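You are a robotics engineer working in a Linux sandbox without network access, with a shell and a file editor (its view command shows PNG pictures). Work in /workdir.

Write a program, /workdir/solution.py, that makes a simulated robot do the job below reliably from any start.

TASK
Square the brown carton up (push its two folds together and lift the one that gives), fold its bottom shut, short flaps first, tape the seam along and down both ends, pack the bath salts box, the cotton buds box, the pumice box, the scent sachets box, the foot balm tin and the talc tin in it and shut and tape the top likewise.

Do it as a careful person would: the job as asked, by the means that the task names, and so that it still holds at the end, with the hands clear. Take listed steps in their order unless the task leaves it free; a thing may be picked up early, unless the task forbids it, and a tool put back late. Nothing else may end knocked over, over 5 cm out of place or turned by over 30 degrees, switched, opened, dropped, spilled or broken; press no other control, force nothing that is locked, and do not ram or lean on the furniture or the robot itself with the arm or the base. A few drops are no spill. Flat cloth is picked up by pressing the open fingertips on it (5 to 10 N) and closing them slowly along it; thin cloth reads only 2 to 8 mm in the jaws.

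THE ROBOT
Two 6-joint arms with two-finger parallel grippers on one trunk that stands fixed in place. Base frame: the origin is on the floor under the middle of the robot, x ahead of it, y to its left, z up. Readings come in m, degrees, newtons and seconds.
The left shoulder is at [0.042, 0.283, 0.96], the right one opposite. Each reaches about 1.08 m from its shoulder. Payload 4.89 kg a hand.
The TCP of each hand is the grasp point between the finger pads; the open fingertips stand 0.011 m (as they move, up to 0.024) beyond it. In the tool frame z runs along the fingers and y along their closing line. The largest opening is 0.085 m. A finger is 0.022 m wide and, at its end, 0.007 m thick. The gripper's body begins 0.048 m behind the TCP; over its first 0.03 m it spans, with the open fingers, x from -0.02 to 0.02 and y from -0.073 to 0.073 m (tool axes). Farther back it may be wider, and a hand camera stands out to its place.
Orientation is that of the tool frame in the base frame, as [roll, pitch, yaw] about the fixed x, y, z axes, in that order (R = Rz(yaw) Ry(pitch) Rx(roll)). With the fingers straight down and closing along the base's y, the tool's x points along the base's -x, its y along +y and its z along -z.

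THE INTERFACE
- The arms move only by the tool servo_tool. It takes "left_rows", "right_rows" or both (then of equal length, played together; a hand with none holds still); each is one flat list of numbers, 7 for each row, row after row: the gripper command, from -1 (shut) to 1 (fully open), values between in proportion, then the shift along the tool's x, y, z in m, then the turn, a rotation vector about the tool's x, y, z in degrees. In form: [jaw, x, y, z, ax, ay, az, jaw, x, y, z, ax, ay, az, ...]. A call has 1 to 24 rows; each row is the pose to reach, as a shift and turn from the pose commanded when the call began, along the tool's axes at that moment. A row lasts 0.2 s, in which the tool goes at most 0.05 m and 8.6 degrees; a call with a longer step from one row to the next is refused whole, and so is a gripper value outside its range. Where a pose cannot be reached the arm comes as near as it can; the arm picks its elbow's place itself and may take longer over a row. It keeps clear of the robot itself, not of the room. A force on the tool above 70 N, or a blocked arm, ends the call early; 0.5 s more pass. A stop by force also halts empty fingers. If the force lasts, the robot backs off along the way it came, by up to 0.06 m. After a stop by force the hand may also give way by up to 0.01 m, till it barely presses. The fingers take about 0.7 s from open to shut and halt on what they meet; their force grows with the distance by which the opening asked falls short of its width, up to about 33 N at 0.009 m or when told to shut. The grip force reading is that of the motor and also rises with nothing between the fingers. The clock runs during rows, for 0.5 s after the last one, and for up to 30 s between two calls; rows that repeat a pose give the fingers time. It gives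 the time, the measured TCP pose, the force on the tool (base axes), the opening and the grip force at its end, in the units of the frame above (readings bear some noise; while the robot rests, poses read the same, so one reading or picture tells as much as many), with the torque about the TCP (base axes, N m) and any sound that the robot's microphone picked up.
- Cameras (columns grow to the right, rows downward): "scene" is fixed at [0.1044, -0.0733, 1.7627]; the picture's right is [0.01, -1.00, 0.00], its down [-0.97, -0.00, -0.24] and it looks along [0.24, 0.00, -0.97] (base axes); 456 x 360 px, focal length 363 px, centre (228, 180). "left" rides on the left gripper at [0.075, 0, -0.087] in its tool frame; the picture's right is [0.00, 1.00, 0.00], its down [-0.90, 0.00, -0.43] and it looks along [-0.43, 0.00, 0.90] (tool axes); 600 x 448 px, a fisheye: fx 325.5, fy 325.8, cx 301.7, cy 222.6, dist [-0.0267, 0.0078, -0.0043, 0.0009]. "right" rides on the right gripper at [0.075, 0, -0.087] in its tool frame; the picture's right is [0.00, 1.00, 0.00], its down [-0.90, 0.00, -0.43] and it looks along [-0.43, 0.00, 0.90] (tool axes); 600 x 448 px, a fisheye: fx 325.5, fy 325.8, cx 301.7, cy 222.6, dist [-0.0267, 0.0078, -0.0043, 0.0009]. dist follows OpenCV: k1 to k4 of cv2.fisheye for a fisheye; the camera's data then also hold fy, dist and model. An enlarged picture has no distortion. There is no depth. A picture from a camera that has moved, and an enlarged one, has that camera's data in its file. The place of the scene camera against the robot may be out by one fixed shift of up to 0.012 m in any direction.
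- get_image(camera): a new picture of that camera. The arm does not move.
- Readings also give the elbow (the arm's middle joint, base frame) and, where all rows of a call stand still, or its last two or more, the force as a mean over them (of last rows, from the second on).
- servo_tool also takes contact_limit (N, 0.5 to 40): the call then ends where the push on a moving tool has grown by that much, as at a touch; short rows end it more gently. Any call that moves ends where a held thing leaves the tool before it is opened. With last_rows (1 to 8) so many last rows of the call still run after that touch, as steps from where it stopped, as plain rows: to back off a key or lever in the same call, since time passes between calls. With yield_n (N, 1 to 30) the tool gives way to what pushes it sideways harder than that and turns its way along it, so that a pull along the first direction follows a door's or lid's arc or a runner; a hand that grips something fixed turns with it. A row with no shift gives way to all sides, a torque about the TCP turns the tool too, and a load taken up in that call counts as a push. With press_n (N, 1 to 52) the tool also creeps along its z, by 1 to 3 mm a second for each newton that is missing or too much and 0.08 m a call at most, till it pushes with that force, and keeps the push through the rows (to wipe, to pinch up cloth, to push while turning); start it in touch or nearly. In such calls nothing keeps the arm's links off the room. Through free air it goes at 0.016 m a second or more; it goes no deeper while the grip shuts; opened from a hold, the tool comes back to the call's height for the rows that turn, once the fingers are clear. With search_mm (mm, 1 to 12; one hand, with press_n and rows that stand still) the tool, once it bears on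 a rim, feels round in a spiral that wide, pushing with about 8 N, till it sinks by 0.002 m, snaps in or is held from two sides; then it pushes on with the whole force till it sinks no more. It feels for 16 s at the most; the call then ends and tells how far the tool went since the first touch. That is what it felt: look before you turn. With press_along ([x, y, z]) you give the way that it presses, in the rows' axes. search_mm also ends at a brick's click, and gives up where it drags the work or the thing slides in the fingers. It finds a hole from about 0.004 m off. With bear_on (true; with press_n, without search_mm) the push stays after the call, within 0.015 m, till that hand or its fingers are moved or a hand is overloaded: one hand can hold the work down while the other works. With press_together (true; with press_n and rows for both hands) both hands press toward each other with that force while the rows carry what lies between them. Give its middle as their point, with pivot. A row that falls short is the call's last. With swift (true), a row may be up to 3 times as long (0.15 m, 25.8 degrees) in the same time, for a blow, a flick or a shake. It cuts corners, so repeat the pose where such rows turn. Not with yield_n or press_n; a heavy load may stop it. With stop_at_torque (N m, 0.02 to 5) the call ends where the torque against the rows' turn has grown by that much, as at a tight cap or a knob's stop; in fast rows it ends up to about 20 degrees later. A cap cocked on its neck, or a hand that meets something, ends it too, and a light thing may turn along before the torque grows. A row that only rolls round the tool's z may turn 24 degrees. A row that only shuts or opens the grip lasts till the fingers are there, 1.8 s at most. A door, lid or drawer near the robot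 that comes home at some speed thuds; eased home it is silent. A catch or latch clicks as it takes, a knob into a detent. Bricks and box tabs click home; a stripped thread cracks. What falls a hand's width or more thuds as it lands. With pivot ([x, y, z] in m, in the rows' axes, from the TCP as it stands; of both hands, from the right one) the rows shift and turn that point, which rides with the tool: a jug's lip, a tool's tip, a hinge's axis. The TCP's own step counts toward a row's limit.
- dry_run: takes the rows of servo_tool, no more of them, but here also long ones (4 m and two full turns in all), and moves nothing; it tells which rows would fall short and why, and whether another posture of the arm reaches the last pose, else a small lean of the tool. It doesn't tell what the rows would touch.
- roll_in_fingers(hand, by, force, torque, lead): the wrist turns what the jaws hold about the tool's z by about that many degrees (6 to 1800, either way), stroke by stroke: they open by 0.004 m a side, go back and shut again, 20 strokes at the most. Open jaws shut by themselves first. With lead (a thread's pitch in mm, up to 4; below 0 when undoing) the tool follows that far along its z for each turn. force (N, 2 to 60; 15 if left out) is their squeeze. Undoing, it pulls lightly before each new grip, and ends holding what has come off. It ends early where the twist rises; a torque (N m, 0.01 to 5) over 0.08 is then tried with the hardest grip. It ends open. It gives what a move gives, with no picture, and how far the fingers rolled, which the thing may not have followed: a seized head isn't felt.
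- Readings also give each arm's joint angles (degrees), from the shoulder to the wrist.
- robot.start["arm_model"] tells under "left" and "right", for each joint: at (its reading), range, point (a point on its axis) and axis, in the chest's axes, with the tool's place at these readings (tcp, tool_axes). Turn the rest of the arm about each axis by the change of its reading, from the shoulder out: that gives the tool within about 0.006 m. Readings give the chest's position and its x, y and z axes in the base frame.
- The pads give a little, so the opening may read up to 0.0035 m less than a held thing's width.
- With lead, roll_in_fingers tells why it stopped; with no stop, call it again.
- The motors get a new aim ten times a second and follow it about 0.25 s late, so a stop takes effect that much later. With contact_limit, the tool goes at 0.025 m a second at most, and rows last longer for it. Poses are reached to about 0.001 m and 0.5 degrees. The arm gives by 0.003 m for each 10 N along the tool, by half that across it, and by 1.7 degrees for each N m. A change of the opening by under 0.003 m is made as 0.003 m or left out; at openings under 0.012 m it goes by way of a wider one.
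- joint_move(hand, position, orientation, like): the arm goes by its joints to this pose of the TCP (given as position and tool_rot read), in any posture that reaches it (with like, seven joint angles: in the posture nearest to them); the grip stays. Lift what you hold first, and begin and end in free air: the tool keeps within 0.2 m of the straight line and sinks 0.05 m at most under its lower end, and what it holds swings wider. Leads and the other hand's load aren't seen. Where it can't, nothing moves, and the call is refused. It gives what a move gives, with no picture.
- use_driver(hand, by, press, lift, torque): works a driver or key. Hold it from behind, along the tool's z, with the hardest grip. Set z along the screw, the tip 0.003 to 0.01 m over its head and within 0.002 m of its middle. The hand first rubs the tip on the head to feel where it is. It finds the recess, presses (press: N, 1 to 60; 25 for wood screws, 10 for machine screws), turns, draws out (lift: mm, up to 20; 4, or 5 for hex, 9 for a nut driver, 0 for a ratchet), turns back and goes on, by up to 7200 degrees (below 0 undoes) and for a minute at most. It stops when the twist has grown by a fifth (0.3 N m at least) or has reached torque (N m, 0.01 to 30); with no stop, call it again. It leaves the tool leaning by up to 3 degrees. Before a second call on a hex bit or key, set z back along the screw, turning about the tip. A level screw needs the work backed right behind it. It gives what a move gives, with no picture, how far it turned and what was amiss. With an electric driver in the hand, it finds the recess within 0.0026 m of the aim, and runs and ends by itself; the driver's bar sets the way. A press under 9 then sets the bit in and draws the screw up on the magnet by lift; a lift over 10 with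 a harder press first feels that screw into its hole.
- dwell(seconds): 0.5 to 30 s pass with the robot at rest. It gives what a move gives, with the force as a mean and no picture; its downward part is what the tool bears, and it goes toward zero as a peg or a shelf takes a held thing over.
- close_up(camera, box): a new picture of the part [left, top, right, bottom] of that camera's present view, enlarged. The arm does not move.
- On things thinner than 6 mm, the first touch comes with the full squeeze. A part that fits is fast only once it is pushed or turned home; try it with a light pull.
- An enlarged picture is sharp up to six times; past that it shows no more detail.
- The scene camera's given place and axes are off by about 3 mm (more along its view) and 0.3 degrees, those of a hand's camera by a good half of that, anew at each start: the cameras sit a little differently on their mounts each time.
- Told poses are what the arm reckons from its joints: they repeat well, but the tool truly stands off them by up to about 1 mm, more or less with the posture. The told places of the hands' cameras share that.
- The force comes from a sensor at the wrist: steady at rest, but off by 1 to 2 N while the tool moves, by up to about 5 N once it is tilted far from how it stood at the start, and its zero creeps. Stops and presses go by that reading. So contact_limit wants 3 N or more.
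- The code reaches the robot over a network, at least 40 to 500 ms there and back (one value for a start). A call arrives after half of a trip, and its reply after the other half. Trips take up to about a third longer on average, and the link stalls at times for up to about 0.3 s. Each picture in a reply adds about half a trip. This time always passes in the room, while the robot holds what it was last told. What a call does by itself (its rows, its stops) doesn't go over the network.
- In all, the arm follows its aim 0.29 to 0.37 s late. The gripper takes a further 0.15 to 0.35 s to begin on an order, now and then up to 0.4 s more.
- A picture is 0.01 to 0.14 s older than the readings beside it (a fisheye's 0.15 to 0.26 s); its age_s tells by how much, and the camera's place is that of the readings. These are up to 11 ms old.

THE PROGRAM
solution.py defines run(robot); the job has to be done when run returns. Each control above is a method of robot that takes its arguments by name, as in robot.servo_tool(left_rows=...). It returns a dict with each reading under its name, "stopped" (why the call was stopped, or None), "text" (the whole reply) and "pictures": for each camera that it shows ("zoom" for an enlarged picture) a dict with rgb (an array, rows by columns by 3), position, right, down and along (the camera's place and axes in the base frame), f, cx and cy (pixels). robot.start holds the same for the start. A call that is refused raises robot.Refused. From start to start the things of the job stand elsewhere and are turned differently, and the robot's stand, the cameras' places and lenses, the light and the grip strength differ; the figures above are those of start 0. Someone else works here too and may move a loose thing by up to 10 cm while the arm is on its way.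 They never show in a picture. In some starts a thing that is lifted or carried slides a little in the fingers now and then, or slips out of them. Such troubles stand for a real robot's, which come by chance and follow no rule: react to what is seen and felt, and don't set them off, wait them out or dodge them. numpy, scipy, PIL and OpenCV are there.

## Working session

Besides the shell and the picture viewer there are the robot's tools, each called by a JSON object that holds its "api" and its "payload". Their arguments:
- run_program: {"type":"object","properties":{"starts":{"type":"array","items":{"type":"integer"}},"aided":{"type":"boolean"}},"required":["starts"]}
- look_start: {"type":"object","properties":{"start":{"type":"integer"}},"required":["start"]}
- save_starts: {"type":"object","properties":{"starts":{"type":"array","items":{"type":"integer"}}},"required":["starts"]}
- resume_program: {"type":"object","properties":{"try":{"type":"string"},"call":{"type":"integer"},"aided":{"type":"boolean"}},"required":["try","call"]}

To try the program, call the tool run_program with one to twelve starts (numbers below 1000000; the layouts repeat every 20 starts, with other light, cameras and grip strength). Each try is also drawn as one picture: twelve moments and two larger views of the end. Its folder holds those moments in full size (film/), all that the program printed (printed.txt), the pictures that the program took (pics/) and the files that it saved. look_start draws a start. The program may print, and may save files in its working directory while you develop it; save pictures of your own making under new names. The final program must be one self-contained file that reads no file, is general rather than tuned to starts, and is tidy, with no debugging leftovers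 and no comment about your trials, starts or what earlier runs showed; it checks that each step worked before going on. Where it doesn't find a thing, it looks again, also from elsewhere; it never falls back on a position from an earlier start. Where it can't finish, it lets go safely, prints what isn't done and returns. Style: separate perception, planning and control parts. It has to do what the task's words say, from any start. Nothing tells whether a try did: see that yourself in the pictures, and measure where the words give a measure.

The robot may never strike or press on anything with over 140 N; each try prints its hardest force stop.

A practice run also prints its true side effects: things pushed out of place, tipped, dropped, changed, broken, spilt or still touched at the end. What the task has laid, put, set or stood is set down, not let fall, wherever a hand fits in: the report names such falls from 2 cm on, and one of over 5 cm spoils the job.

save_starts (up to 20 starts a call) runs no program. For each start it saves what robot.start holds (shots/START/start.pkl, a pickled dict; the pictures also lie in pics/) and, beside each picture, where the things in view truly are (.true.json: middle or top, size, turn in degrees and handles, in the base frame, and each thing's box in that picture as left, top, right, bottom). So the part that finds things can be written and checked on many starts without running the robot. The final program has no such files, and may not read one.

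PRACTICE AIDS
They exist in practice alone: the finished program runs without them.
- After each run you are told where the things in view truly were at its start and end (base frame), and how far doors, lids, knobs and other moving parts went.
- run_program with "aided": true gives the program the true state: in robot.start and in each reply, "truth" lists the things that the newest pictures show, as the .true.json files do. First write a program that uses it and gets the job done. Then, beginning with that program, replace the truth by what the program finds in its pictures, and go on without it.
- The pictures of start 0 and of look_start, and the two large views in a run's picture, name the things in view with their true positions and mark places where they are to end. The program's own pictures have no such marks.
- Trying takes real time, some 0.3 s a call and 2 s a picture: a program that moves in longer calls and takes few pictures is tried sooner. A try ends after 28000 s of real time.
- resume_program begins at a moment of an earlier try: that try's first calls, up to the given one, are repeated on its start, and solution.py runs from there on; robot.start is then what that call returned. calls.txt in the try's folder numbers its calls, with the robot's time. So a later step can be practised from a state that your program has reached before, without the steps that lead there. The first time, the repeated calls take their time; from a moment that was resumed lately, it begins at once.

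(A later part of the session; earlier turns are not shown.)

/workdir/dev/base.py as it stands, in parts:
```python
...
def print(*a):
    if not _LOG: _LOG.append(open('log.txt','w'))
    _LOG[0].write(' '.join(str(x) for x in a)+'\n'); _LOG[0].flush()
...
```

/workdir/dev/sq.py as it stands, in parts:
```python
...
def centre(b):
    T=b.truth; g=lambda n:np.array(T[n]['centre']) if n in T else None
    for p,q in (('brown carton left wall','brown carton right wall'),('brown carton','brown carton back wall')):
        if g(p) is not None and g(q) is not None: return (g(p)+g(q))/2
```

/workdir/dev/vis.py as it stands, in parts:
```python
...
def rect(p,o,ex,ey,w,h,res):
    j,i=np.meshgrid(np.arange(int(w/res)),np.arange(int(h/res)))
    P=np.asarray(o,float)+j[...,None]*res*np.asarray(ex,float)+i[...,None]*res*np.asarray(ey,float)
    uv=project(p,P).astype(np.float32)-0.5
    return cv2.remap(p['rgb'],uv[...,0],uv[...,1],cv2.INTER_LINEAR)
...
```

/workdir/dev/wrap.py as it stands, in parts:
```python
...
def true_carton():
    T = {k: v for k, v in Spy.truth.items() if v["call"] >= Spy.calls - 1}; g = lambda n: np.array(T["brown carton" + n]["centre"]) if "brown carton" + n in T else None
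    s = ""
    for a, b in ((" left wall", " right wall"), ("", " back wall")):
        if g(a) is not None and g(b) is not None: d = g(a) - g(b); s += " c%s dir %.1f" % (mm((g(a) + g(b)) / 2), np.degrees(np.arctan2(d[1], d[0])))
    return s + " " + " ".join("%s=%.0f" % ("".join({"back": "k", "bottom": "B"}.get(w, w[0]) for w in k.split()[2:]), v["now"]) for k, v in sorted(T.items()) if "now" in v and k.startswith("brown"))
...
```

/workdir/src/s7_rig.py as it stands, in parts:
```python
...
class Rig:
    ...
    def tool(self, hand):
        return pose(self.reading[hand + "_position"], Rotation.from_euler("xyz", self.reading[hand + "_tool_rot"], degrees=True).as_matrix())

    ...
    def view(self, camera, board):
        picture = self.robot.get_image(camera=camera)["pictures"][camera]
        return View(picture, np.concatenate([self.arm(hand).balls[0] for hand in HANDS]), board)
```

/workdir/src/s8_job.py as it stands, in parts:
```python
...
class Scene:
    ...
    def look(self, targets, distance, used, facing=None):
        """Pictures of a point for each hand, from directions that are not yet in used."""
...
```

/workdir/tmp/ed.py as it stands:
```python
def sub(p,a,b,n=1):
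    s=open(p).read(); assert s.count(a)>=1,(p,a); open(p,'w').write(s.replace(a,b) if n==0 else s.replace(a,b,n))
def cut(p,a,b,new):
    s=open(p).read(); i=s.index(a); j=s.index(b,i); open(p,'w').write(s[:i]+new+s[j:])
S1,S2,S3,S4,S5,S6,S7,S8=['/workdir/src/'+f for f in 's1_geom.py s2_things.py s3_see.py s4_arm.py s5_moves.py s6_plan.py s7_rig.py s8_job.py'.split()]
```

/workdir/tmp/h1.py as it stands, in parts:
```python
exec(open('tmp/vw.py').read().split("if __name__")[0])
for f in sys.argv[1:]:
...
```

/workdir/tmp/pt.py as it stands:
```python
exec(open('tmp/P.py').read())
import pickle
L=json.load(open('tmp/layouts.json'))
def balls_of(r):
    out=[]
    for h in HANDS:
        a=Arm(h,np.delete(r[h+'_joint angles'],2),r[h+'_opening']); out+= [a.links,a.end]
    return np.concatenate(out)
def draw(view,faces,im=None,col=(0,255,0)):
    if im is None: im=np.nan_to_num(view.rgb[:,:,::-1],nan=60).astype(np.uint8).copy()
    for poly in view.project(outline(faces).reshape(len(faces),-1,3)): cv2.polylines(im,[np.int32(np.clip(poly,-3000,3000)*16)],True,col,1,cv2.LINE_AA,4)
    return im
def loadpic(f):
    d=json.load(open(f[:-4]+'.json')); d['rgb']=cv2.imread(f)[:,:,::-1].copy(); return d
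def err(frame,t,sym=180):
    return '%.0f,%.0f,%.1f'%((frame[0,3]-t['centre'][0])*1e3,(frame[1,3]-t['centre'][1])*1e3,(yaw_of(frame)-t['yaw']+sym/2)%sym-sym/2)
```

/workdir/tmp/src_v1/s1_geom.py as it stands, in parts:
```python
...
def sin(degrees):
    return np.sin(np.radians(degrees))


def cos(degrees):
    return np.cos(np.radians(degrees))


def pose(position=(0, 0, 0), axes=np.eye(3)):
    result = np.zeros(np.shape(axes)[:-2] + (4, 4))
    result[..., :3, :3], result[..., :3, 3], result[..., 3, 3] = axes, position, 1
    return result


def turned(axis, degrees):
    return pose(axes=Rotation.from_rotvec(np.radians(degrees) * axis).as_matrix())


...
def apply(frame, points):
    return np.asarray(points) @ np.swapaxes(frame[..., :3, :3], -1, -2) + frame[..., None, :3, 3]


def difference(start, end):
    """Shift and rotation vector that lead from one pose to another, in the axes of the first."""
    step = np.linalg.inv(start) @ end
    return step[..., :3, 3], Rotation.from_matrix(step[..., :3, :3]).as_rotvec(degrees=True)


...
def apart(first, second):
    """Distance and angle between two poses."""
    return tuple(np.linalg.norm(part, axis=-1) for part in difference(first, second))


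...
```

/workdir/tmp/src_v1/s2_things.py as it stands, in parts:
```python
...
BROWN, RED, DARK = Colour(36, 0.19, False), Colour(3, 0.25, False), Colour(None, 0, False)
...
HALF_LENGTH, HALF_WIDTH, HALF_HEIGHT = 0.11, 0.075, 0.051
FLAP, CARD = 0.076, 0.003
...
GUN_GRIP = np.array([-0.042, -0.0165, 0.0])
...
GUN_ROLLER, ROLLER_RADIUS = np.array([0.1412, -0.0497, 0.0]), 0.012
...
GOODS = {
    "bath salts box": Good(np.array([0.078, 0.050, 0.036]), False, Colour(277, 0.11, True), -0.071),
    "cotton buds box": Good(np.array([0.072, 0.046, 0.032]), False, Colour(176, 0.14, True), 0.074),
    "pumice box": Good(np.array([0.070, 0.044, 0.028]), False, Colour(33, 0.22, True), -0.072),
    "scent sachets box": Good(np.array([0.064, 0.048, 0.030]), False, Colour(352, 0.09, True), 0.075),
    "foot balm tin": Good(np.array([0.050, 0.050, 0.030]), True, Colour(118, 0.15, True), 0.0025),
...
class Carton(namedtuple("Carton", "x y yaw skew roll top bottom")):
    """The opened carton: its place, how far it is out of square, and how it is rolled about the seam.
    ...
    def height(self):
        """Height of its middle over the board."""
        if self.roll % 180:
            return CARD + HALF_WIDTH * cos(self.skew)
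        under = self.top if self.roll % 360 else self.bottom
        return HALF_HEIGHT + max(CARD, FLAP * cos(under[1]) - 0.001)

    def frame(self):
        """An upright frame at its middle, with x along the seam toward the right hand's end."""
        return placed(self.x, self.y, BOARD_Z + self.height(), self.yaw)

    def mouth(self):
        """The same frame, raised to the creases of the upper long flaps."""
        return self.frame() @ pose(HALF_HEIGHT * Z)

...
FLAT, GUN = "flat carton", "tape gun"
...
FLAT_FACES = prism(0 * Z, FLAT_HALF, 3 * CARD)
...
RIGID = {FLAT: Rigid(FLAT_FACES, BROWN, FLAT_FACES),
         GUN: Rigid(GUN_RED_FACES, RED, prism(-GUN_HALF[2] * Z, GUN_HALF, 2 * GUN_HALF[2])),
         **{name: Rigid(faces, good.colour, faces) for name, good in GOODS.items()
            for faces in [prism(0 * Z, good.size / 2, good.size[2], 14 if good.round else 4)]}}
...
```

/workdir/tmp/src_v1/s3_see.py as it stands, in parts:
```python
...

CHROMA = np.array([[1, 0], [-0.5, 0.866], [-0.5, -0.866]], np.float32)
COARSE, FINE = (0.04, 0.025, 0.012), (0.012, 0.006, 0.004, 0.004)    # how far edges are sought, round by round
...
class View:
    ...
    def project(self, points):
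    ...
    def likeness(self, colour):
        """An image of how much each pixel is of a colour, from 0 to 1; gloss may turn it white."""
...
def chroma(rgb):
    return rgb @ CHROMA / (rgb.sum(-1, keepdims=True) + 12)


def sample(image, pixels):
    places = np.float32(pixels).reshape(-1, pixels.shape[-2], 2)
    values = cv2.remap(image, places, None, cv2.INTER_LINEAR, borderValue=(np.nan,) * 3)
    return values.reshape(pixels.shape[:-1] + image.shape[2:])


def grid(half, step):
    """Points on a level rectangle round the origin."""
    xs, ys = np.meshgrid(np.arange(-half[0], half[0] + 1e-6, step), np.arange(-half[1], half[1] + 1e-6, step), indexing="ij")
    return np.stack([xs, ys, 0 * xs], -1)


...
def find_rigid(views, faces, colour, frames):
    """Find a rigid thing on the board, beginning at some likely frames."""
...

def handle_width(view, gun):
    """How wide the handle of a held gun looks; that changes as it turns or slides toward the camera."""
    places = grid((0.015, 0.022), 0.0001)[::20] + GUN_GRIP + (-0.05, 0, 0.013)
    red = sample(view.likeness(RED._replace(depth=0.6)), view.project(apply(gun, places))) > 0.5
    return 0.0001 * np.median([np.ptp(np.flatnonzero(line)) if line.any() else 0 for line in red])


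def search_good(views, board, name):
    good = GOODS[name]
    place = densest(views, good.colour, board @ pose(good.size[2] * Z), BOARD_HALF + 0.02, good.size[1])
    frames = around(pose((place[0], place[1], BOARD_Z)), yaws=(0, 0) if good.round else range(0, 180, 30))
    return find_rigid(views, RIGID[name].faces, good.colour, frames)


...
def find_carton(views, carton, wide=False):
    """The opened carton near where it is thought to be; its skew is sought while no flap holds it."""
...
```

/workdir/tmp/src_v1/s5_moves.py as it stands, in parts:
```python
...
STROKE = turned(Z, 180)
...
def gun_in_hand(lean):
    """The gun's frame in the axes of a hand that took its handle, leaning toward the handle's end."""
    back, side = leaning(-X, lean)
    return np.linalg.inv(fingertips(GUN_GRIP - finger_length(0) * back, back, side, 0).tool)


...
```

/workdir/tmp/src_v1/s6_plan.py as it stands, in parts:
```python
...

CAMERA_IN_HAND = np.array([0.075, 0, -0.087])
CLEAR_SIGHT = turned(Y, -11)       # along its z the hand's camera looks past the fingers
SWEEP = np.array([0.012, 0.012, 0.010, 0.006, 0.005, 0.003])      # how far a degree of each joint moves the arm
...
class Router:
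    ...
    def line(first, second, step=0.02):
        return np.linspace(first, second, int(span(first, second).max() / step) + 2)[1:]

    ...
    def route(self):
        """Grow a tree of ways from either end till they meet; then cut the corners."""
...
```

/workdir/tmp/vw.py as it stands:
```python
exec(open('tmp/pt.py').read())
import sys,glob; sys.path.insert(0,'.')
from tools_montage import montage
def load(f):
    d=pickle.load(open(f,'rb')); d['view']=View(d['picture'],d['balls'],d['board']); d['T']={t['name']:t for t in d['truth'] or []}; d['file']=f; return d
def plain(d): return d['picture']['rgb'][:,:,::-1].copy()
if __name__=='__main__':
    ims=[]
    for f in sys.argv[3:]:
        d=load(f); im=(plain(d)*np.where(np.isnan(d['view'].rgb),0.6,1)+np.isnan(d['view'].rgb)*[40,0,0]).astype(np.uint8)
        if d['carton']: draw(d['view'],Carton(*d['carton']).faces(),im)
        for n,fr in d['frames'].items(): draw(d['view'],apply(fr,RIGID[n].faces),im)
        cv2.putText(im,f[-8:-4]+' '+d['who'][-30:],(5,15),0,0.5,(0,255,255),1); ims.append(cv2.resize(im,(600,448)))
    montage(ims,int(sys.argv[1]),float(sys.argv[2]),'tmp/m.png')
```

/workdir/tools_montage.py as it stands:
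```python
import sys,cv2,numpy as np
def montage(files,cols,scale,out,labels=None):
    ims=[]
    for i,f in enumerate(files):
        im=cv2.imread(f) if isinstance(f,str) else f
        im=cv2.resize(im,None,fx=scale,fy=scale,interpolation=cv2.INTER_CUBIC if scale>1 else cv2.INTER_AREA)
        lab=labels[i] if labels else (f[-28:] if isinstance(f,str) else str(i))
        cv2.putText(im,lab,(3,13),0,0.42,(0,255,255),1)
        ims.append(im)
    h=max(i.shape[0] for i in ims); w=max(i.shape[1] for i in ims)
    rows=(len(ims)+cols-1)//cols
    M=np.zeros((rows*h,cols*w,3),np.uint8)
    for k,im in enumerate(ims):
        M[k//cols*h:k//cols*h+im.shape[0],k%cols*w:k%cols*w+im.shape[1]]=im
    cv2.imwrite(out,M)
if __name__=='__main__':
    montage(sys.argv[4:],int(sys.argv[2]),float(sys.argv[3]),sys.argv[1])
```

View /workdir/tmp/m.png

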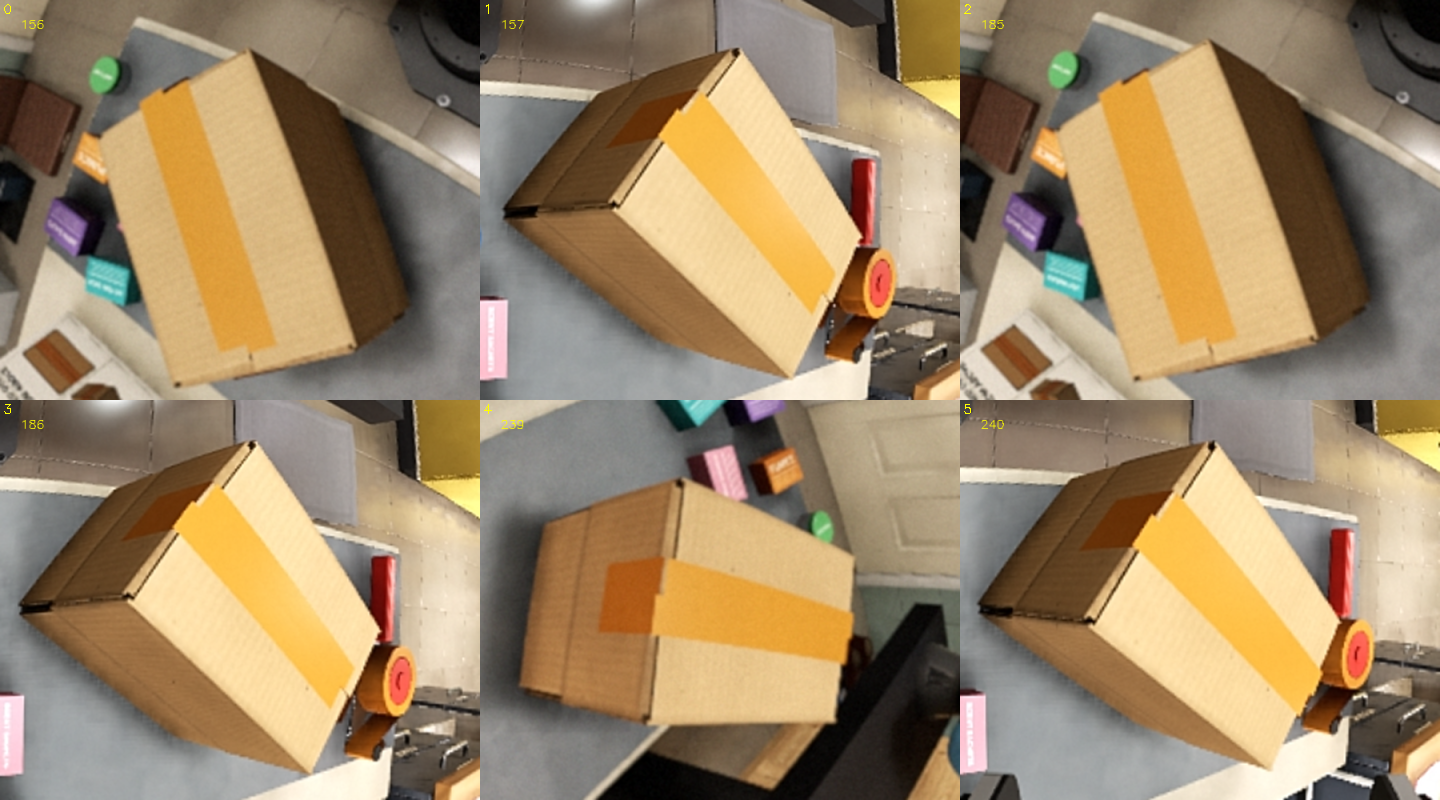

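```bash
cd /workdir && cat > tmp/rect.py <<'E'
"""rect.py files...: unfolded top + end walls of the carton, 3 px/mm"""
exec(open('tmp/vw.py').read().split("if __name__")[0])
def unfolded(d,truth=True):
    c=Carton(*d['carton']); T=d['T']
    if truth and 'brown carton' in T and 'brown carton back wall' in T:
        m=(np.array(T['brown carton']['centre'])+T['brown carton back wall']['centre'])/2; c=c._replace(x=m[0],y=m[1])
    F=c.mouth()@STROKE; s=np.arange(-0.19,0.19,0.0005); w=np.arange(-0.085,0.085,0.0005); S,W=np.meshgrid(s,w); E=HALF_LENGTH+CARD
    P=np.stack([np.clip(S,-E,E),W,CARD-np.maximum(np.abs(S)-E,0)],-1); px=d['view'].project(apply(F,P))
    im=cv2.remap(plain(d),np.float32(px),None,cv2.INTER_CUBIC)
    for x in np.arange(-0.19,0.19,0.01): cv2.line(im,(int((x+0.19)*2000),0),(int((x+0.19)*2000),8),(255,255,0))
    for x in (-0.11,0,0.11): cv2.line(im,(int((x+0.19)*2000),0),(int((x+0.19)*2000),40),(0,0,255))
    cv2.putText(im,d['file'][-16:-4],(5,330),0,0.5,(0,255,255),1); return im
if __name__=='__main__': montage([unfolded(load(f)) for f in sys.argv[1:]],2,0.9,'tmp/m.png')
E
python3 tmp/rect.py runs/041_start16/v0{156,157,239,240}.pkl runs/039_start2/v013{6,7}.pkl
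```

```text
(no output)
```

View /workdir/tmp/m.png

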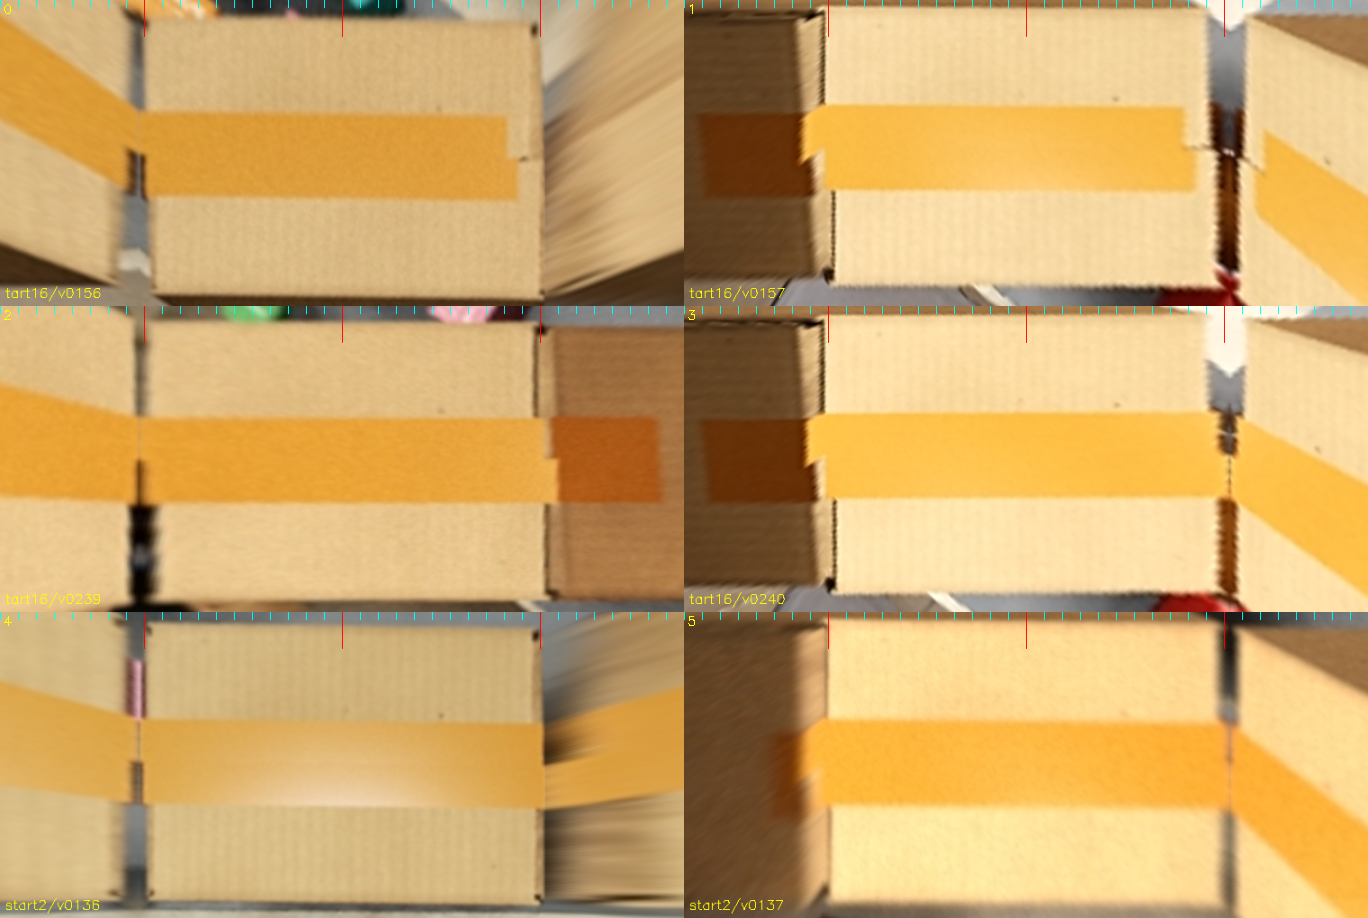

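```bash
cd /workdir && cat > tmp/a.py <<'E'
exec(open('tmp/vw.py').read().split("if __name__")[0])
CAM=pose(CAMERA_IN_HAND,np.array([[0,1,0],[-0.9,0,-0.43],[-0.43,0,0.9]]).T/np.array([1,.9974,.9974]))
for run,ns in (('041_start16',(112,117,169,174,196,201,448,453,477,482,506,511)),('041_start2',(103,108,144,149))):
  for n in ns:
    d=load('runs/%s/v%04d.pkl'%(run,n)); v=d['view']; tool=pose(v.origin,v.axes)@np.linalg.inv(CAM); G=np.linalg.inv(tool@gun_in_hand(0))
    t=d['T'].get('red tape gun')
    if t:
        c,h=apply(G,[t['centre'],t['handles'][0]]); th=np.degrees(np.arctan2(c[2]-h[2],c[0]-h[0]))
        print(run,n,'centre',np.round(c*1e3,1),'handle',np.round(h*1e3,1),'theta %.1f'%th,'w at grip %.1f roller %.1f'%tuple(1e3*(c[2]+np.radians(th)*(u-c[0])) for u in(-0.042,0.141)))
E
python3 tmp/a.py
```

```text
041_start16 112 centre [ 1.  -0.2  0.9] handle [-92.5 -17.4   0.7] theta 0.1 w at grip 0.8 roller 1.1
041_start16 117 centre [-0.1  0.4 -0.3] handle [-93.4 -17.    1.5] theta -1.1 w at grip 0.5 roller -3.0
041_start16 169 centre [ 1.5 -0.   1.2] handle [-92.  -16.5   0.6] theta 0.3 w at grip 0.9 roller 2.0
041_start16 174 centre [ 0.7  0.6 -1.4] handle [-93.1 -16.3   1.3] theta -1.7 w at grip -0.2 roller -5.5
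041_start16 196 centre [1.8 0.3 1.4] handle [-91.6 -17.4   0.9] theta 0.3 w at grip 1.2 roller 2.2
041_start16 201 centre [ 0.7  0.8 -0.6] handle [-92.6 -16.7   2.1] theta -1.6 w at grip 0.6 roller -4.6
041_start16 448 centre [1.1 0.3 1. ] handle [-92.1 -17.4   0.8] theta 0.1 w at grip 0.9 roller 1.4
041_start16 453 centre [ 1.2  0.8 -1.3] handle [-92.  -16.6   1.6] theta -1.8 w at grip 0.0 roller -5.7
041_start16 477 centre [0.8 0.  0.3] handle [-92.3 -17.4   0.5] theta -0.2 w at grip 0.4 roller -0.1
041_start16 482 centre [1.1 1.6 2.1] handle [-91.5 -16.8  -2.9] theta 3.1 w at grip -0.2 roller 9.6
041_start16 506 centre [0.6 0.5 0.9] handle [-92.6 -16.7  -0.1] theta 0.6 w at grip 0.5 roller 2.3
041_start16 511 centre [-0.1  0.7 -0.5] handle [-93.8 -16.1   0.6] theta -0.7 w at grip -0.0 roller -2.2
041_start2 103 centre [2.6 1.2 0.7] handle [-90.9 -15.7   0.6] theta 0.1 w at grip 0.7 roller 0.9
041_start2 108 centre [ 7.4 -0.3  0.1] handle [-86.3 -17.4   1.2] theta -0.7 w at grip 0.6 roller -1.5
041_start2 144 centre [2.2 1.8 0.5] handle [-91.7 -16.8   0.6] theta -0.1 w at grip 0.5 roller 0.3
041_start2 149 centre [ 2.2 -1.1 -1.7] handle [-91.5 -18.5   1.5] theta -1.9 w at grip -0.2 roller -6.4
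```

```bash
cd /workdir
cat > tmp/a.py <<'E'
exec(open('tmp/vw.py').read().split("if __name__")[0])
ims=[]
for r,n in (('2',103),('2',108),('2',144),('2',149),('16',112),('16',117),('16',453),('16',482)):
    d=load('runs/041_start%s/v%04d.pkl'%(r,n)); im=plain(d)[250:448,215:465]; im=np.uint8(255*(im/255)**0.6); im=cv2.resize(im,None,fx=1.6,fy=1.6,interpolation=cv2.INTER_CUBIC); cv2.putText(im,str(n),(25,35),0,0.5,(0,255,255),1); ims.append(im)
montage(ims,4,0.9,'tmp/m.png')
E
python3 tmp/a.py
```

```text
(no output)
```

View /workdir/tmp/m.png

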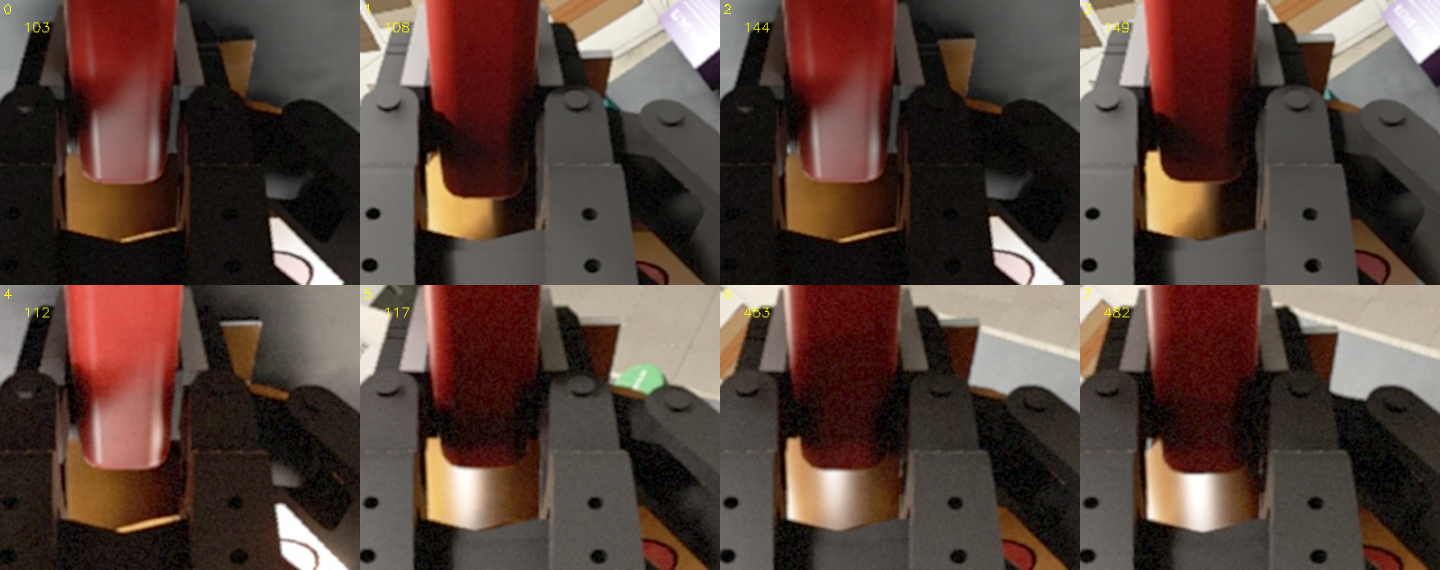

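```bash
cd /workdir && cat > tmp/gs.py <<'E'
exec(open('tmp/vw.py').read().split("if __name__")[0])
CAM=pose(CAMERA_IN_HAND,np.array([[0,1,0],[-0.9,0,-0.43],[-0.43,0,0.9]]).T/np.array([1,.9974,.9974]))
def handle_marks(view, gun):
    """Where the red handle of a held gun seems to end, and how wide its other end looks."""
    def border(middle, across, along, span):
        steps = np.arange(*span, 0.00005)
        colours = view.colours(apply(gun, middle + steps[:, None] * across + np.linspace(-1, 1, 15)[:, None, None] * along))
        change = np.linalg.norm(colours[:, 10:] - colours[:, :-10], axis=-1)
        return steps[5:-5], change, colours[:,5:-5]
    top = GUN_GRIP + 0.013 * Z
    s,c,_=border(top, X, 0.005*Y, (0.003,0.03)); end=s[np.argmax(np.nan_to_num(np.nanmedian(c,0)))]
    w=0
    for side in (Y,-Y):
        s,c,col=border(top-0.07*X, side, 0.015*X, (0.006,0.015))
        red=(chroma(col)@turned(Z,RED.hue)[:2,0])>0.25
        last=len(s)-1-np.argmax(red[:,::-1],1)
        near=np.abs(np.arange(len(s))-last[:,None]-4)<16
        w+=np.median(s[np.argmax(np.nan_to_num(c)*near,1)])
    return end,w
if __name__=='__main__':
 for run,ns in (('041_start16',(112,117,169,174,196,201,448,453,477,482,506,511)),('041_start2',(103,108,144,149)),('039_start2',(98,103))):
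  for i,n in enumerate(ns):
    d=load('runs/%s/v%04d.pkl'%(run,n)); v=d['view']; tool=pose(v.origin,v.axes)@np.linalg.inv(CAM); G=tool@gun_in_hand(0)
    t=d['T'].get('red tape gun'); c,h=apply(np.linalg.inv(G),[t['centre'],t['handles'][0]]); th=np.degrees(np.arctan2(c[2]-h[2],c[0]-h[0]))
    e,w=handle_marks(v,G); s='%s %d du %.1f th %.1f | end %.1f width %.2f'%(run,n,c[0]*1e3,th,e*1e3,w*1e3)
    if i%2: s+='   d_du %.1f d_end %.1f | d_th %.1f est %.1f'%((c[0]-c0)*1e3,(e-e0)*1e3,th-th0,np.degrees((w0/w-1)*0.074/0.07))
    c0,th0,e0,w0=c[0],th,e,w; print(s)
E
python3 tmp/gs.py 2>&1 | grep -v Warn
```

```text
  s,c,_=border(top, X, 0.005*Y, (0.003,0.03)); end=s[np.argmax(np.nan_to_num(np.nanmedian(c,0)))]
041_start16 112 du 1.0 th 0.1 | end 23.4 width 21.50
041_start16 117 du -0.1 th -1.1 | end 23.3 width 21.75   d_du -1.0 d_end -0.0 | d_th -1.2 est -0.7
041_start16 169 du 1.5 th 0.3 | end 24.0 width 21.50
041_start16 174 du 0.7 th -1.7 | end 23.9 width 22.05   d_du -0.8 d_end -0.1 | d_th -2.0 est -1.5
041_start16 196 du 1.8 th 0.3 | end 24.7 width 21.65
041_start16 201 du 0.7 th -1.6 | end 24.6 width 22.15   d_du -1.1 d_end -0.1 | d_th -2.0 est -1.4
041_start16 448 du 1.1 th 0.1 | end 23.9 width 21.55
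041_start16 453 du 1.2 th -1.8 | end 24.0 width 21.60   d_du 0.0 d_end 0.1 | d_th -1.9 est -0.1
041_start16 477 du 0.8 th -0.2 | end 23.3 width 21.55
041_start16 482 du 1.1 th 3.1 | end 25.3 width 20.00   d_du 0.2 d_end 2.1 | d_th 3.2 est 4.7
041_start16 506 du 0.6 th 0.6 | end 22.7 width 21.25
041_start16 511 du -0.1 th -0.7 | end 22.6 width 21.30   d_du -0.7 d_end -0.1 | d_th -1.3 est -0.1
041_start2 103 du 2.6 th 0.1 | end 23.3 width 20.60
041_start2 108 du 7.4 th -0.7 | end 29.7 width 21.55   d_du 4.8 d_end 6.4 | d_th -0.7 est -2.7
041_start2 144 du 2.2 th -0.1 | end 22.5 width 20.75
041_start2 149 du 2.2 th -1.9 | end 22.6 width 21.55   d_du -0.0 d_end 0.1 | d_th -1.9 est -2.2
039_start2 98 du 2.0 th 0.0 | end 22.5 width 20.80
039_start2 103 du 6.2 th -0.9 | end 28.5 width 21.60   d_du 4.2 d_end 6.0 | d_th -0.9 est -2.2
```

```bash
cd /workdir && sed -n '154,157p' runs/041_start2/calls.txt | cut -c1-300; ls runs/041_start2/ | grep -v pkl; grep -h "route" runs/041_start*/log.txt | cut -c1-200 | head -20
```

```text
154 336.0 s servo_tool
155 340.3 s servo_tool
156 344.1 s servo_tool
157 344.2 s get_image
calls.txt
film
film.png
log.txt
pics
printed.txt
solution.py
54 141   route ok crossing ['right'] [-0.1 -0.2  0.2 -0.2  0.1  0.1  0.  -0.1  0.   0.  -0.1  0.3]
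71 171   route ok crossing ['right'] [-0.1  0.2 -0.3 -0.6 -0.2 -0.1 -0.2 -0.   0.   0.  -0.2  0. ]
116 281   route ok crossing ['left'] [-0.   0.3  0.2  0.8  0.1 -0.2 -0.1 -0.  -0.1 -0.3 -0.3  0. ]
173 420   route ok crossing ['left'] [-0.1  0.  -0.1 -0.6  0.1  0.1  0.1 -0.3  0.8  0.3 -0.1  0. ]
178 432   route ok crossing ['left'] [ 0.2  0.5 -0.2  0.  -0.1 -0.2  0.2  0.2 -0.4  0.   0.1  0. ]
200 482   route ok crossing ['left'] [-0.2  0.1  0.   0.2  0.4 -0.1 -0.1  0.1 -0.5 -0.3 -0.2  0.1]
228 556   route ok crossing ['left'] [-0.2 -0.1  0.4  0.3  0.1  0.3 -0.1  0.2 -0.2  0.   0.  -0.3]
403 923   route ok crossing ['right'] [-0.2 -0.   0.1  0.2 -0.4 -0.   0.1 -0.1  0.1  0.1 -0.4 -0. ]
417 960   route ok crossing ['right'] [ 0.2  0.2 -0.3 -0.1  0.4  0.  -0.1  0.4 -0.6 -0.9 -0.1 -0.7]
452 1028   route ok crossing ['left'] [-0.1 -0.2  0.1  0.4  0.1 -0.1 -0.1  0.  -0.1  0.1  0.2  0. ]
457 1041   route ok crossing ['left'] [ 0.1  0.1 -0.2 -0.1  0.2  0.3 -0.1  0.2 -0.1 -0.1 -0.1 -0.4]
481 1100   route ok crossing ['left'] [-0.1  0.2 -0.1  0.2 -0.1 -0.2  0.  -0.1  0.4  0.  -0.1  0.1]
486 1113   route ok crossing ['left'] [ 0.2 -0.  -0.3 -0.1  0.2  0.2  0.2  0.4 -0.3  0.1  0.1  0.1]
510 1171   route ok crossing ['left'] [-0.1 -0.1 -0.1 -0.1 -0.   0.1  0.3 -0.3  0.9  0.7  0.3 -0.2]
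515 1184   route ok crossing ['left'] [ 0.4  0.2 -0.2  0.2 -0.   0.4  0.1  0.1 -0.2 -0.1  0.   0. ]
89 206   route ok crossing ['right'] [ 0.  -0.   0.1  0.1  0.1  0.1 -0.   0.1 -0.2 -0.3 -0.1 -0.1]
94 218   route ok crossing ['right'] [-0.1  0.1 -0.  -0.  -0.3 -0.1 -0.2 -0.1  0.1  0.  -0.3 -0.3]
107 245   route ok crossing ['left'] [-0.1  0.3 -0.3  0.1  0.1 -0.2  0.2  0.1  0.1 -0.1  0.3 -0. ]
125 280   route ok crossing ['left'] [-0.1 -0.1  0.3  0.3  0.   0.   0.   0.   0.   0.  -0.1 -0.1]
148 331   route ok crossing ['left'] [ 0.3  0.4 -0.3 -0.  -0.7 -0.3  0.1 -0.1  0.2  0.1  0.1  0.1]
```

```bash
cd /workdir && cat > tmp/a.py <<'E'
exec(open('tmp/vw.py').read().split("if __name__")[0])
import warnings; warnings.simplefilter('ignore')
rng=np.random.default_rng(0)
for run in ('041_start2','041_start16'):
    fs=[f for f in sorted(glob.glob('runs/%s/v*.pkl'%run))]; D=[pickle.load(open(f,'rb'))['who'] for f in fs]
    sel=[f for f,w in zip(fs,D) if 'confirm_carton' in w]
    for i in range(0,len(sel),3):
        d=[load(f) for f in sel[i:i+3]]; c=Carton(*d[0]['carton']); s=sel[i][-8:-4]+' '+d[0]['who'][-38:-26].ljust(12)
        for name,V in (('scene',d[:1]),('hands',d[1:])):
            V=[x['view'] for x in V]; r=find_carton(V,c); s+=' | %s sup %.2f m %.2f sh %4.1f'%(name,r.support,r.merit,1e3*apart(c.frame(),r.thing.frame())[0])
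        s+=' || moved:'
        for dist in (0.02,0.04,0.08):
            a=rng.uniform(0,360); c2=c._replace(x=c.x+dist*cos(a),y=c.y+dist*sin(a)); r=find_carton(V,c2); s+=' %.2f/%.0f'%(r.support,1e3*apart(c2.frame(),r.thing.frame())[0])
        print(s)
    sel=[f for f,w in zip(fs,D) if w.endswith('square/<listcomp>') or w=='square']
    d=[load(f) for f in sel]
    if d:
        F=d[0]['frames'][FLAT]; r=find_rigid([x['view'] for x in d],FLAT_FACES,BROWN,[F]*2); print('flat',r.support,r.merit,apart(F,r.thing))
E
python3 tmp/a.py
```

```text
0045              | scene sup 0.88 m 2.82 sh 16.3 | hands sup 0.74 m 0.98 sh  2.6 || moved: 0.73/18 0.73/40 0.73/82
0063 fold_        | scene sup 0.86 m 1.94 sh 12.9 | hands sup 0.81 m 2.22 sh  2.2 || moved: 0.83/21 0.81/42 0.08/48
0076 fold         | scene sup 0.91 m 1.49 sh 13.4 | hands sup 0.78 m 1.88 sh  0.8 || moved: 0.67/21 0.77/40 0.09/19
0109 tap          | scene sup 0.92 m 1.49 sh 11.6 | hands sup 0.41 m 0.18 sh  2.0 || moved: 0.37/19 0.27/75 0.02/38
0150 tap          | scene sup 0.92 m 1.48 sh 13.1 | hands sup 0.33 m 0.01 sh  2.5 || moved: 0.33/20 0.33/38 0.26/49
flat 0.3723424631296687 0.08831999999999995 (np.float64(0.006976555296725428), np.float64(0.24030057662884083))
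0055              | scene sup 0.94 m 1.80 sh  4.2 | hands sup 0.69 m 1.39 sh  4.9 || moved: 0.68/19 0.68/45 0.66/78
0072 fold_        | scene sup 0.86 m 2.45 sh  5.0 | hands sup 0.85 m 2.44 sh  2.0 || moved: 0.85/20 0.85/41 0.19/24
0085 fold         | scene sup 0.81 m 1.55 sh  7.0 | hands sup 0.83 m 2.96 sh  2.0 || moved: 0.83/20 0.83/39 0.28/11
0118 tap          | scene sup 0.83 m 1.59 sh  6.2 | hands sup 0.64 m 0.68 sh  5.5 || moved: 0.64/25 0.63/43 0.09/45
0202 tap          | scene sup 0.77 m 1.42 sh 11.4 | hands sup 0.65 m 0.54 sh  4.6 || moved: 0.65/22 0.45/16 0.31/24
0242              | scene sup 0.71 m 1.66 sh  7.8 | hands sup 0.69 m 1.76 sh  1.0 || moved: 0.70/21 0.68/41 0.68/79
0260              | scene sup 0.79 m 2.27 sh  8.1 | hands sup 0.69 m 0.89 sh  3.7 || moved: 0.72/21 0.48/26 0.71/82
0283              | scene sup 0.92 m 1.48 sh  8.5 | hands sup 0.73 m 1.73 sh  1.6 || moved: 0.76/21 0.76/40 0.49/8
0302              | scene sup 0.72 m 1.32 sh  4.6 | hands sup 0.84 m 2.12 sh  3.1 || moved: 0.86/19 0.84/42 0.32/58
0321              | scene sup 0.95 m 1.50 sh  6.5 | hands sup 0.76 m 1.85 sh  3.5 || moved: 0.75/23 0.75/38 0.13/35
0340              | scene sup 0.88 m 1.73 sh  3.5 | hands sup 0.84 m 2.32 sh  6.5 || moved: 0.84/14 0.82/45 0.20/71
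0359              | scene sup 0.76 m 1.26 sh  5.0 | hands sup 0.76 m 2.20 sh  5.4 || moved: 0.75/20 0.76/35 0.37/45
0378              | scene sup 0.85 m 1.50 sh  4.5 | hands sup 0.79 m 2.15 sh  5.9 || moved: 0.81/25 0.80/35 0.08/35
0391 fold_        | scene sup 0.70 m 1.37 sh  4.7 | hands sup 0.69 m 1.46 sh  1.6 || moved: 0.69/21 0.68/40 0.08/7
0404 fold         | scene sup 0.86 m 1.51 sh  4.2 | hands sup 0.58 m 1.63 sh  6.3 || moved: 0.71/18 0.54/44 0.17/21
0425 tape/mak     | scene sup 0.89 m 2.37 sh  5.4 | hands sup 0.64 m 1.24 sh  5.0 || moved: 0.65/19 0.64/36 0.67/76
flat 0.18527863647756712 -0.3394133333333329 (np.float64(0.004453945165887161), np.float64(0.07057149035108952))
```

```bash
cd /workdir && cat > tmp/a.py <<'E'
exec(open('tmp/vw.py').read().split("if __name__")[0])
import warnings; warnings.simplefilter('ignore')
ims=[]; lv={}
for n,name in zip((293,312,331,350,369,388),GOODS):
    d=load('runs/041_start16/v%04d.pkl'%n); im=plain(d); c=Carton(*d['carton']); g=GOODS[name]; k=round(g.place/0.07)
    F=c.frame()@pose((g.place,0,2*CARD-c.height()+lv.get(k,0))); lv[k]=lv.get(k,0)+g.size[2]
    r=find_rigid([d['view']],RIGID[name].faces,g.colour,[F]*2); t=d['T'].get(name)
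    top=apply(F,grid(g.size[:2]*0.3,0.004)+g.size[2]*Z); lk=np.nanmean(sample(d['view'].likeness(g.colour),d['view'].project(top)))
    print(name,'sup %.2f'%r.support,np.round(difference(F,r.thing)[0]*1e3,1),'true',t and np.round(apply(np.linalg.inv(F),[t['centre']])[0]*1e3-[0,0,g.size[2]*500],1),'like %.2f'%lk, 'others',[round(float(np.nanmean(sample(d['view'].likeness(o.colour),d['view'].project(top)))),2) for o in GOODS.values()])
    draw(d['view'],apply(F,RIGID[name].faces),im); ims.append(im)
montage(ims,3,0.75,'tmp/m.png')
E
python3 tmp/a.py
```

```text
bath salts box sup 0.89 [ 1.  -0.3  0. ] true [ 1.7 -0.5  1. ] like 0.18 others [0.18, 0.0, 0.01, 0.51, 0.0, 0.0]
cotton buds box sup 0.78 [6.5 0.5 0. ] true [-3.2  1.1  1. ] like 0.74 others [0.4, 0.74, 0.4, 0.4, 0.4, 0.4]
pumice box sup 0.43 [-1.4  8.6  0. ] true [ 3.7 -0.2  1. ] like 0.90 others [0.0, 0.0, 0.9, 0.75, 0.0, 0.0]
scent sachets box sup 0.62 [3.6 1.8 0. ] true [2.2 1.3 1. ] like 1.00 others [0.39, 0.39, 0.39, 1.0, 0.39, 0.39]
foot balm tin sup 0.60 [ 3.9 -0.6  0. ] true [-0.6  0.2 -2. ] like 0.66 others [0.53, 0.53, 0.53, 0.53, 0.66, 0.53]
talc tin sup 0.80 [-3.1 -0.   0. ] true [ 0.3  0.5 -2. ] like 0.92 others [0.01, 0.01, 0.01, 0.01, 0.01, 0.92]
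```

View /workdir/tmp/m.png

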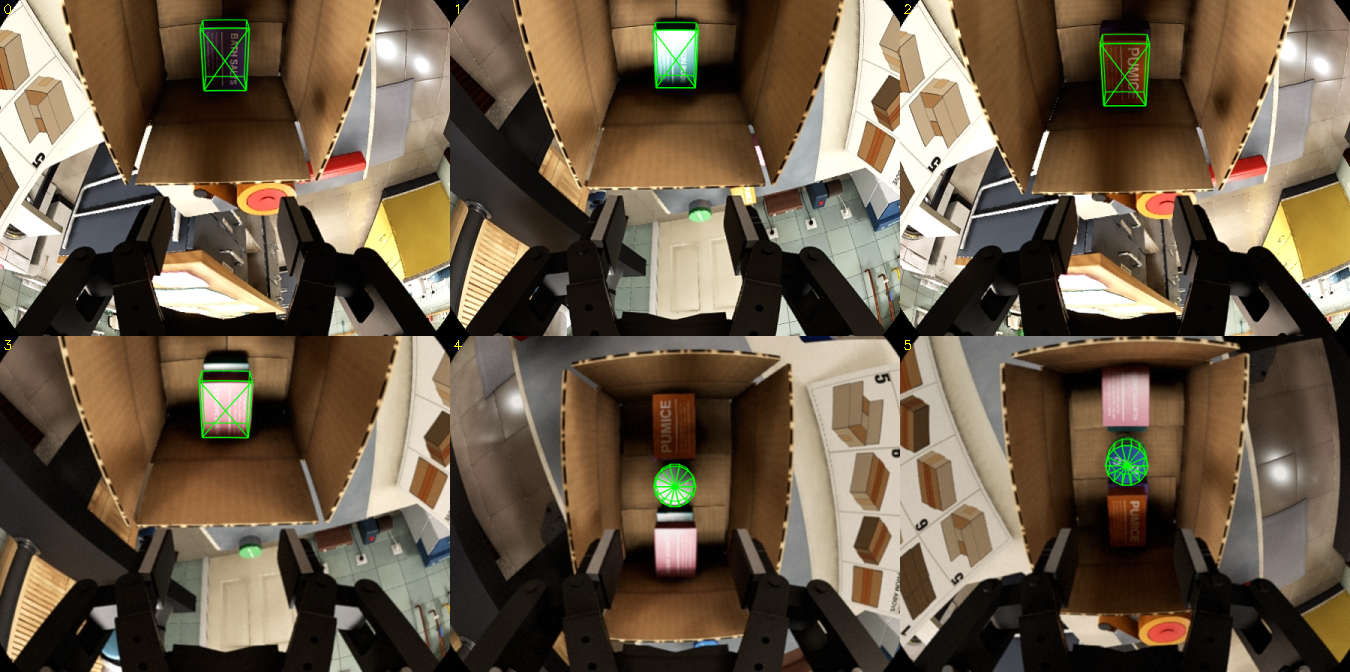

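```bash
cd /workdir && python3 - <<'E'
exec(open('tmp/ed.py').read())
cut(S3,'def handle_width(','def search_good(','''def handle_marks(view, gun):
    """How far from the grip the handle of a held gun seems to end, and how wide it looks under the camera."""
    def border(start, across, along, first, last):
        steps = np.arange(first, last, 0.00005)
        colours = view.colours(apply(gun, start + steps[:, None] * across + np.linspace(-1, 1, 15)[:, None, None] * along))
        change = np.nan_to_num(np.linalg.norm(colours[:, 10:] - colours[:, :-10], axis=-1))
        return steps[5 + np.argmax(np.median(change, 0))]

    face = GUN_GRIP + 0.013 * Z
    return (border(face, X, 0.005 * Y, 0.012, 0.042),
            sum(border(face - CAMERA_IN_HAND[0] * X, side, 0.015 * X, 0.008, 0.0135) for side in (Y, -Y)))


def roller_slide(before, after):
    """How far the roller has moved in the gun's frame, as the handle slid along and turned between the pads."""
    distance = -CAMERA_IN_HAND[2] - 0.013
    turn = (before[1] / after[1] - 1) * distance / CAMERA_IN_HAND[0]
    return np.array([0.8 * (after[0] - before[0]), 0, turn * (GUN_ROLLER - GUN_GRIP)[0]])


''')
sub(S6,'CAMERA_IN_HAND = np.array([0.075, 0, -0.087])\n','')
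sub(S3,'CHROMA = np.array','CAMERA_IN_HAND = np.array([0.075, 0, -0.087])\nCHROMA = np.array')
E
cat > tmp/a.py <<'E'
exec(open('tmp/vw.py').read().split("if __name__")[0])
CAM=pose(CAMERA_IN_HAND,np.array([[0,1,0],[-0.9,0,-0.43],[-0.43,0,0.9]]).T/np.array([1,.9974,.9974]))
for run,ns in (('041_start16',(112,117,169,174,196,201,448,453,477,482,506,511)),('041_start2',(103,108,144,149)),('039_start2',(98,103))):
  for i,n in enumerate(ns):
    d=load('runs/%s/v%04d.pkl'%(run,n)); v=d['view']; tool=pose(v.origin,v.axes)@np.linalg.inv(CAM); G=tool@gun_in_hand(0)
    t=d['T'].get('red tape gun'); c,h=apply(np.linalg.inv(G),[t['centre'],t['handles'][0]]); th=np.degrees(np.arctan2(c[2]-h[2],c[0]-h[0]))
    m=handle_marks(v,G); r=c[2]+np.radians(th)*0.141
    if i%2: print(run,n,np.round(np.array(m0+m)*1e3,2),'true %.1f %.1f'%((c[0]-c0)*1e3,(r-r0)*1e3),np.round(roller_slide(m0,m)*1e3,1))
    c0,r0,m0=c[0],r,m
E
cat tmp/pt.py | head -20; python3 tmp/a.py
```

```text
exec(open('tmp/P.py').read())
import pickle
L=json.load(open('tmp/layouts.json'))
def balls_of(r):
    out=[]
    for h in HANDS:
        a=Arm(h,np.delete(r[h+'_joint angles'],2),r[h+'_opening']); out+= [a.links,a.end]
    return np.concatenate(out)
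def draw(view,faces,im=None,col=(0,255,0)):
    if im is None: im=np.nan_to_num(view.rgb[:,:,::-1],nan=60).astype(np.uint8).copy()
    for poly in view.project(outline(faces).reshape(len(faces),-1,3)): cv2.polylines(im,[np.int32(np.clip(poly,-3000,3000)*16)],True,col,1,cv2.LINE_AA,4)
    return im
def loadpic(f):
    d=json.load(open(f[:-4]+'.json')); d['rgb']=cv2.imread(f)[:,:,::-1].copy(); return d
def err(frame,t,sym=180):
    return '%.0f,%.0f,%.1f'%((frame[0,3]-t['centre'][0])*1e3,(frame[1,3]-t['centre'][1])*1e3,(yaw_of(frame)-t['yaw']+sym/2)%sym-sym/2)
041_start16 117 [23.35 21.55 23.3  21.8 ] true -1.0 -4.1 [-0.   0.  -2.1]
041_start16 174 [23.95 21.4  23.9  22.1 ] true -0.8 -7.5 [-0.   0.  -5.7]
041_start16 201 [24.65 21.6  24.55 21.25] true -1.1 -6.9 [-0.1  0.   3. ]
041_start16 453 [23.9  21.55 24.   21.4 ] true 0.0 -7.1 [0.1 0.  1.3]
041_start16 482 [23.25 21.45 25.3  20.4 ] true 0.2 9.8 [1.6 0.  9.3]
041_start16 511 [22.7  21.2  22.6  21.45] true -0.7 -4.5 [-0.1  0.  -2.1]
041_start2 108 [23.3  20.55 29.95 21.6 ] true 4.8 -2.4 [ 5.3  0.  -8.8]
041_start2 149 [22.5  20.65 22.5  21.5 ] true -0.0 -6.8 [ 0.   0.  -7.1]
039_start2 103 [22.5 20.7 28.6 21.5] true 4.2 -2.4 [ 4.9  0.  -6.7]
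```

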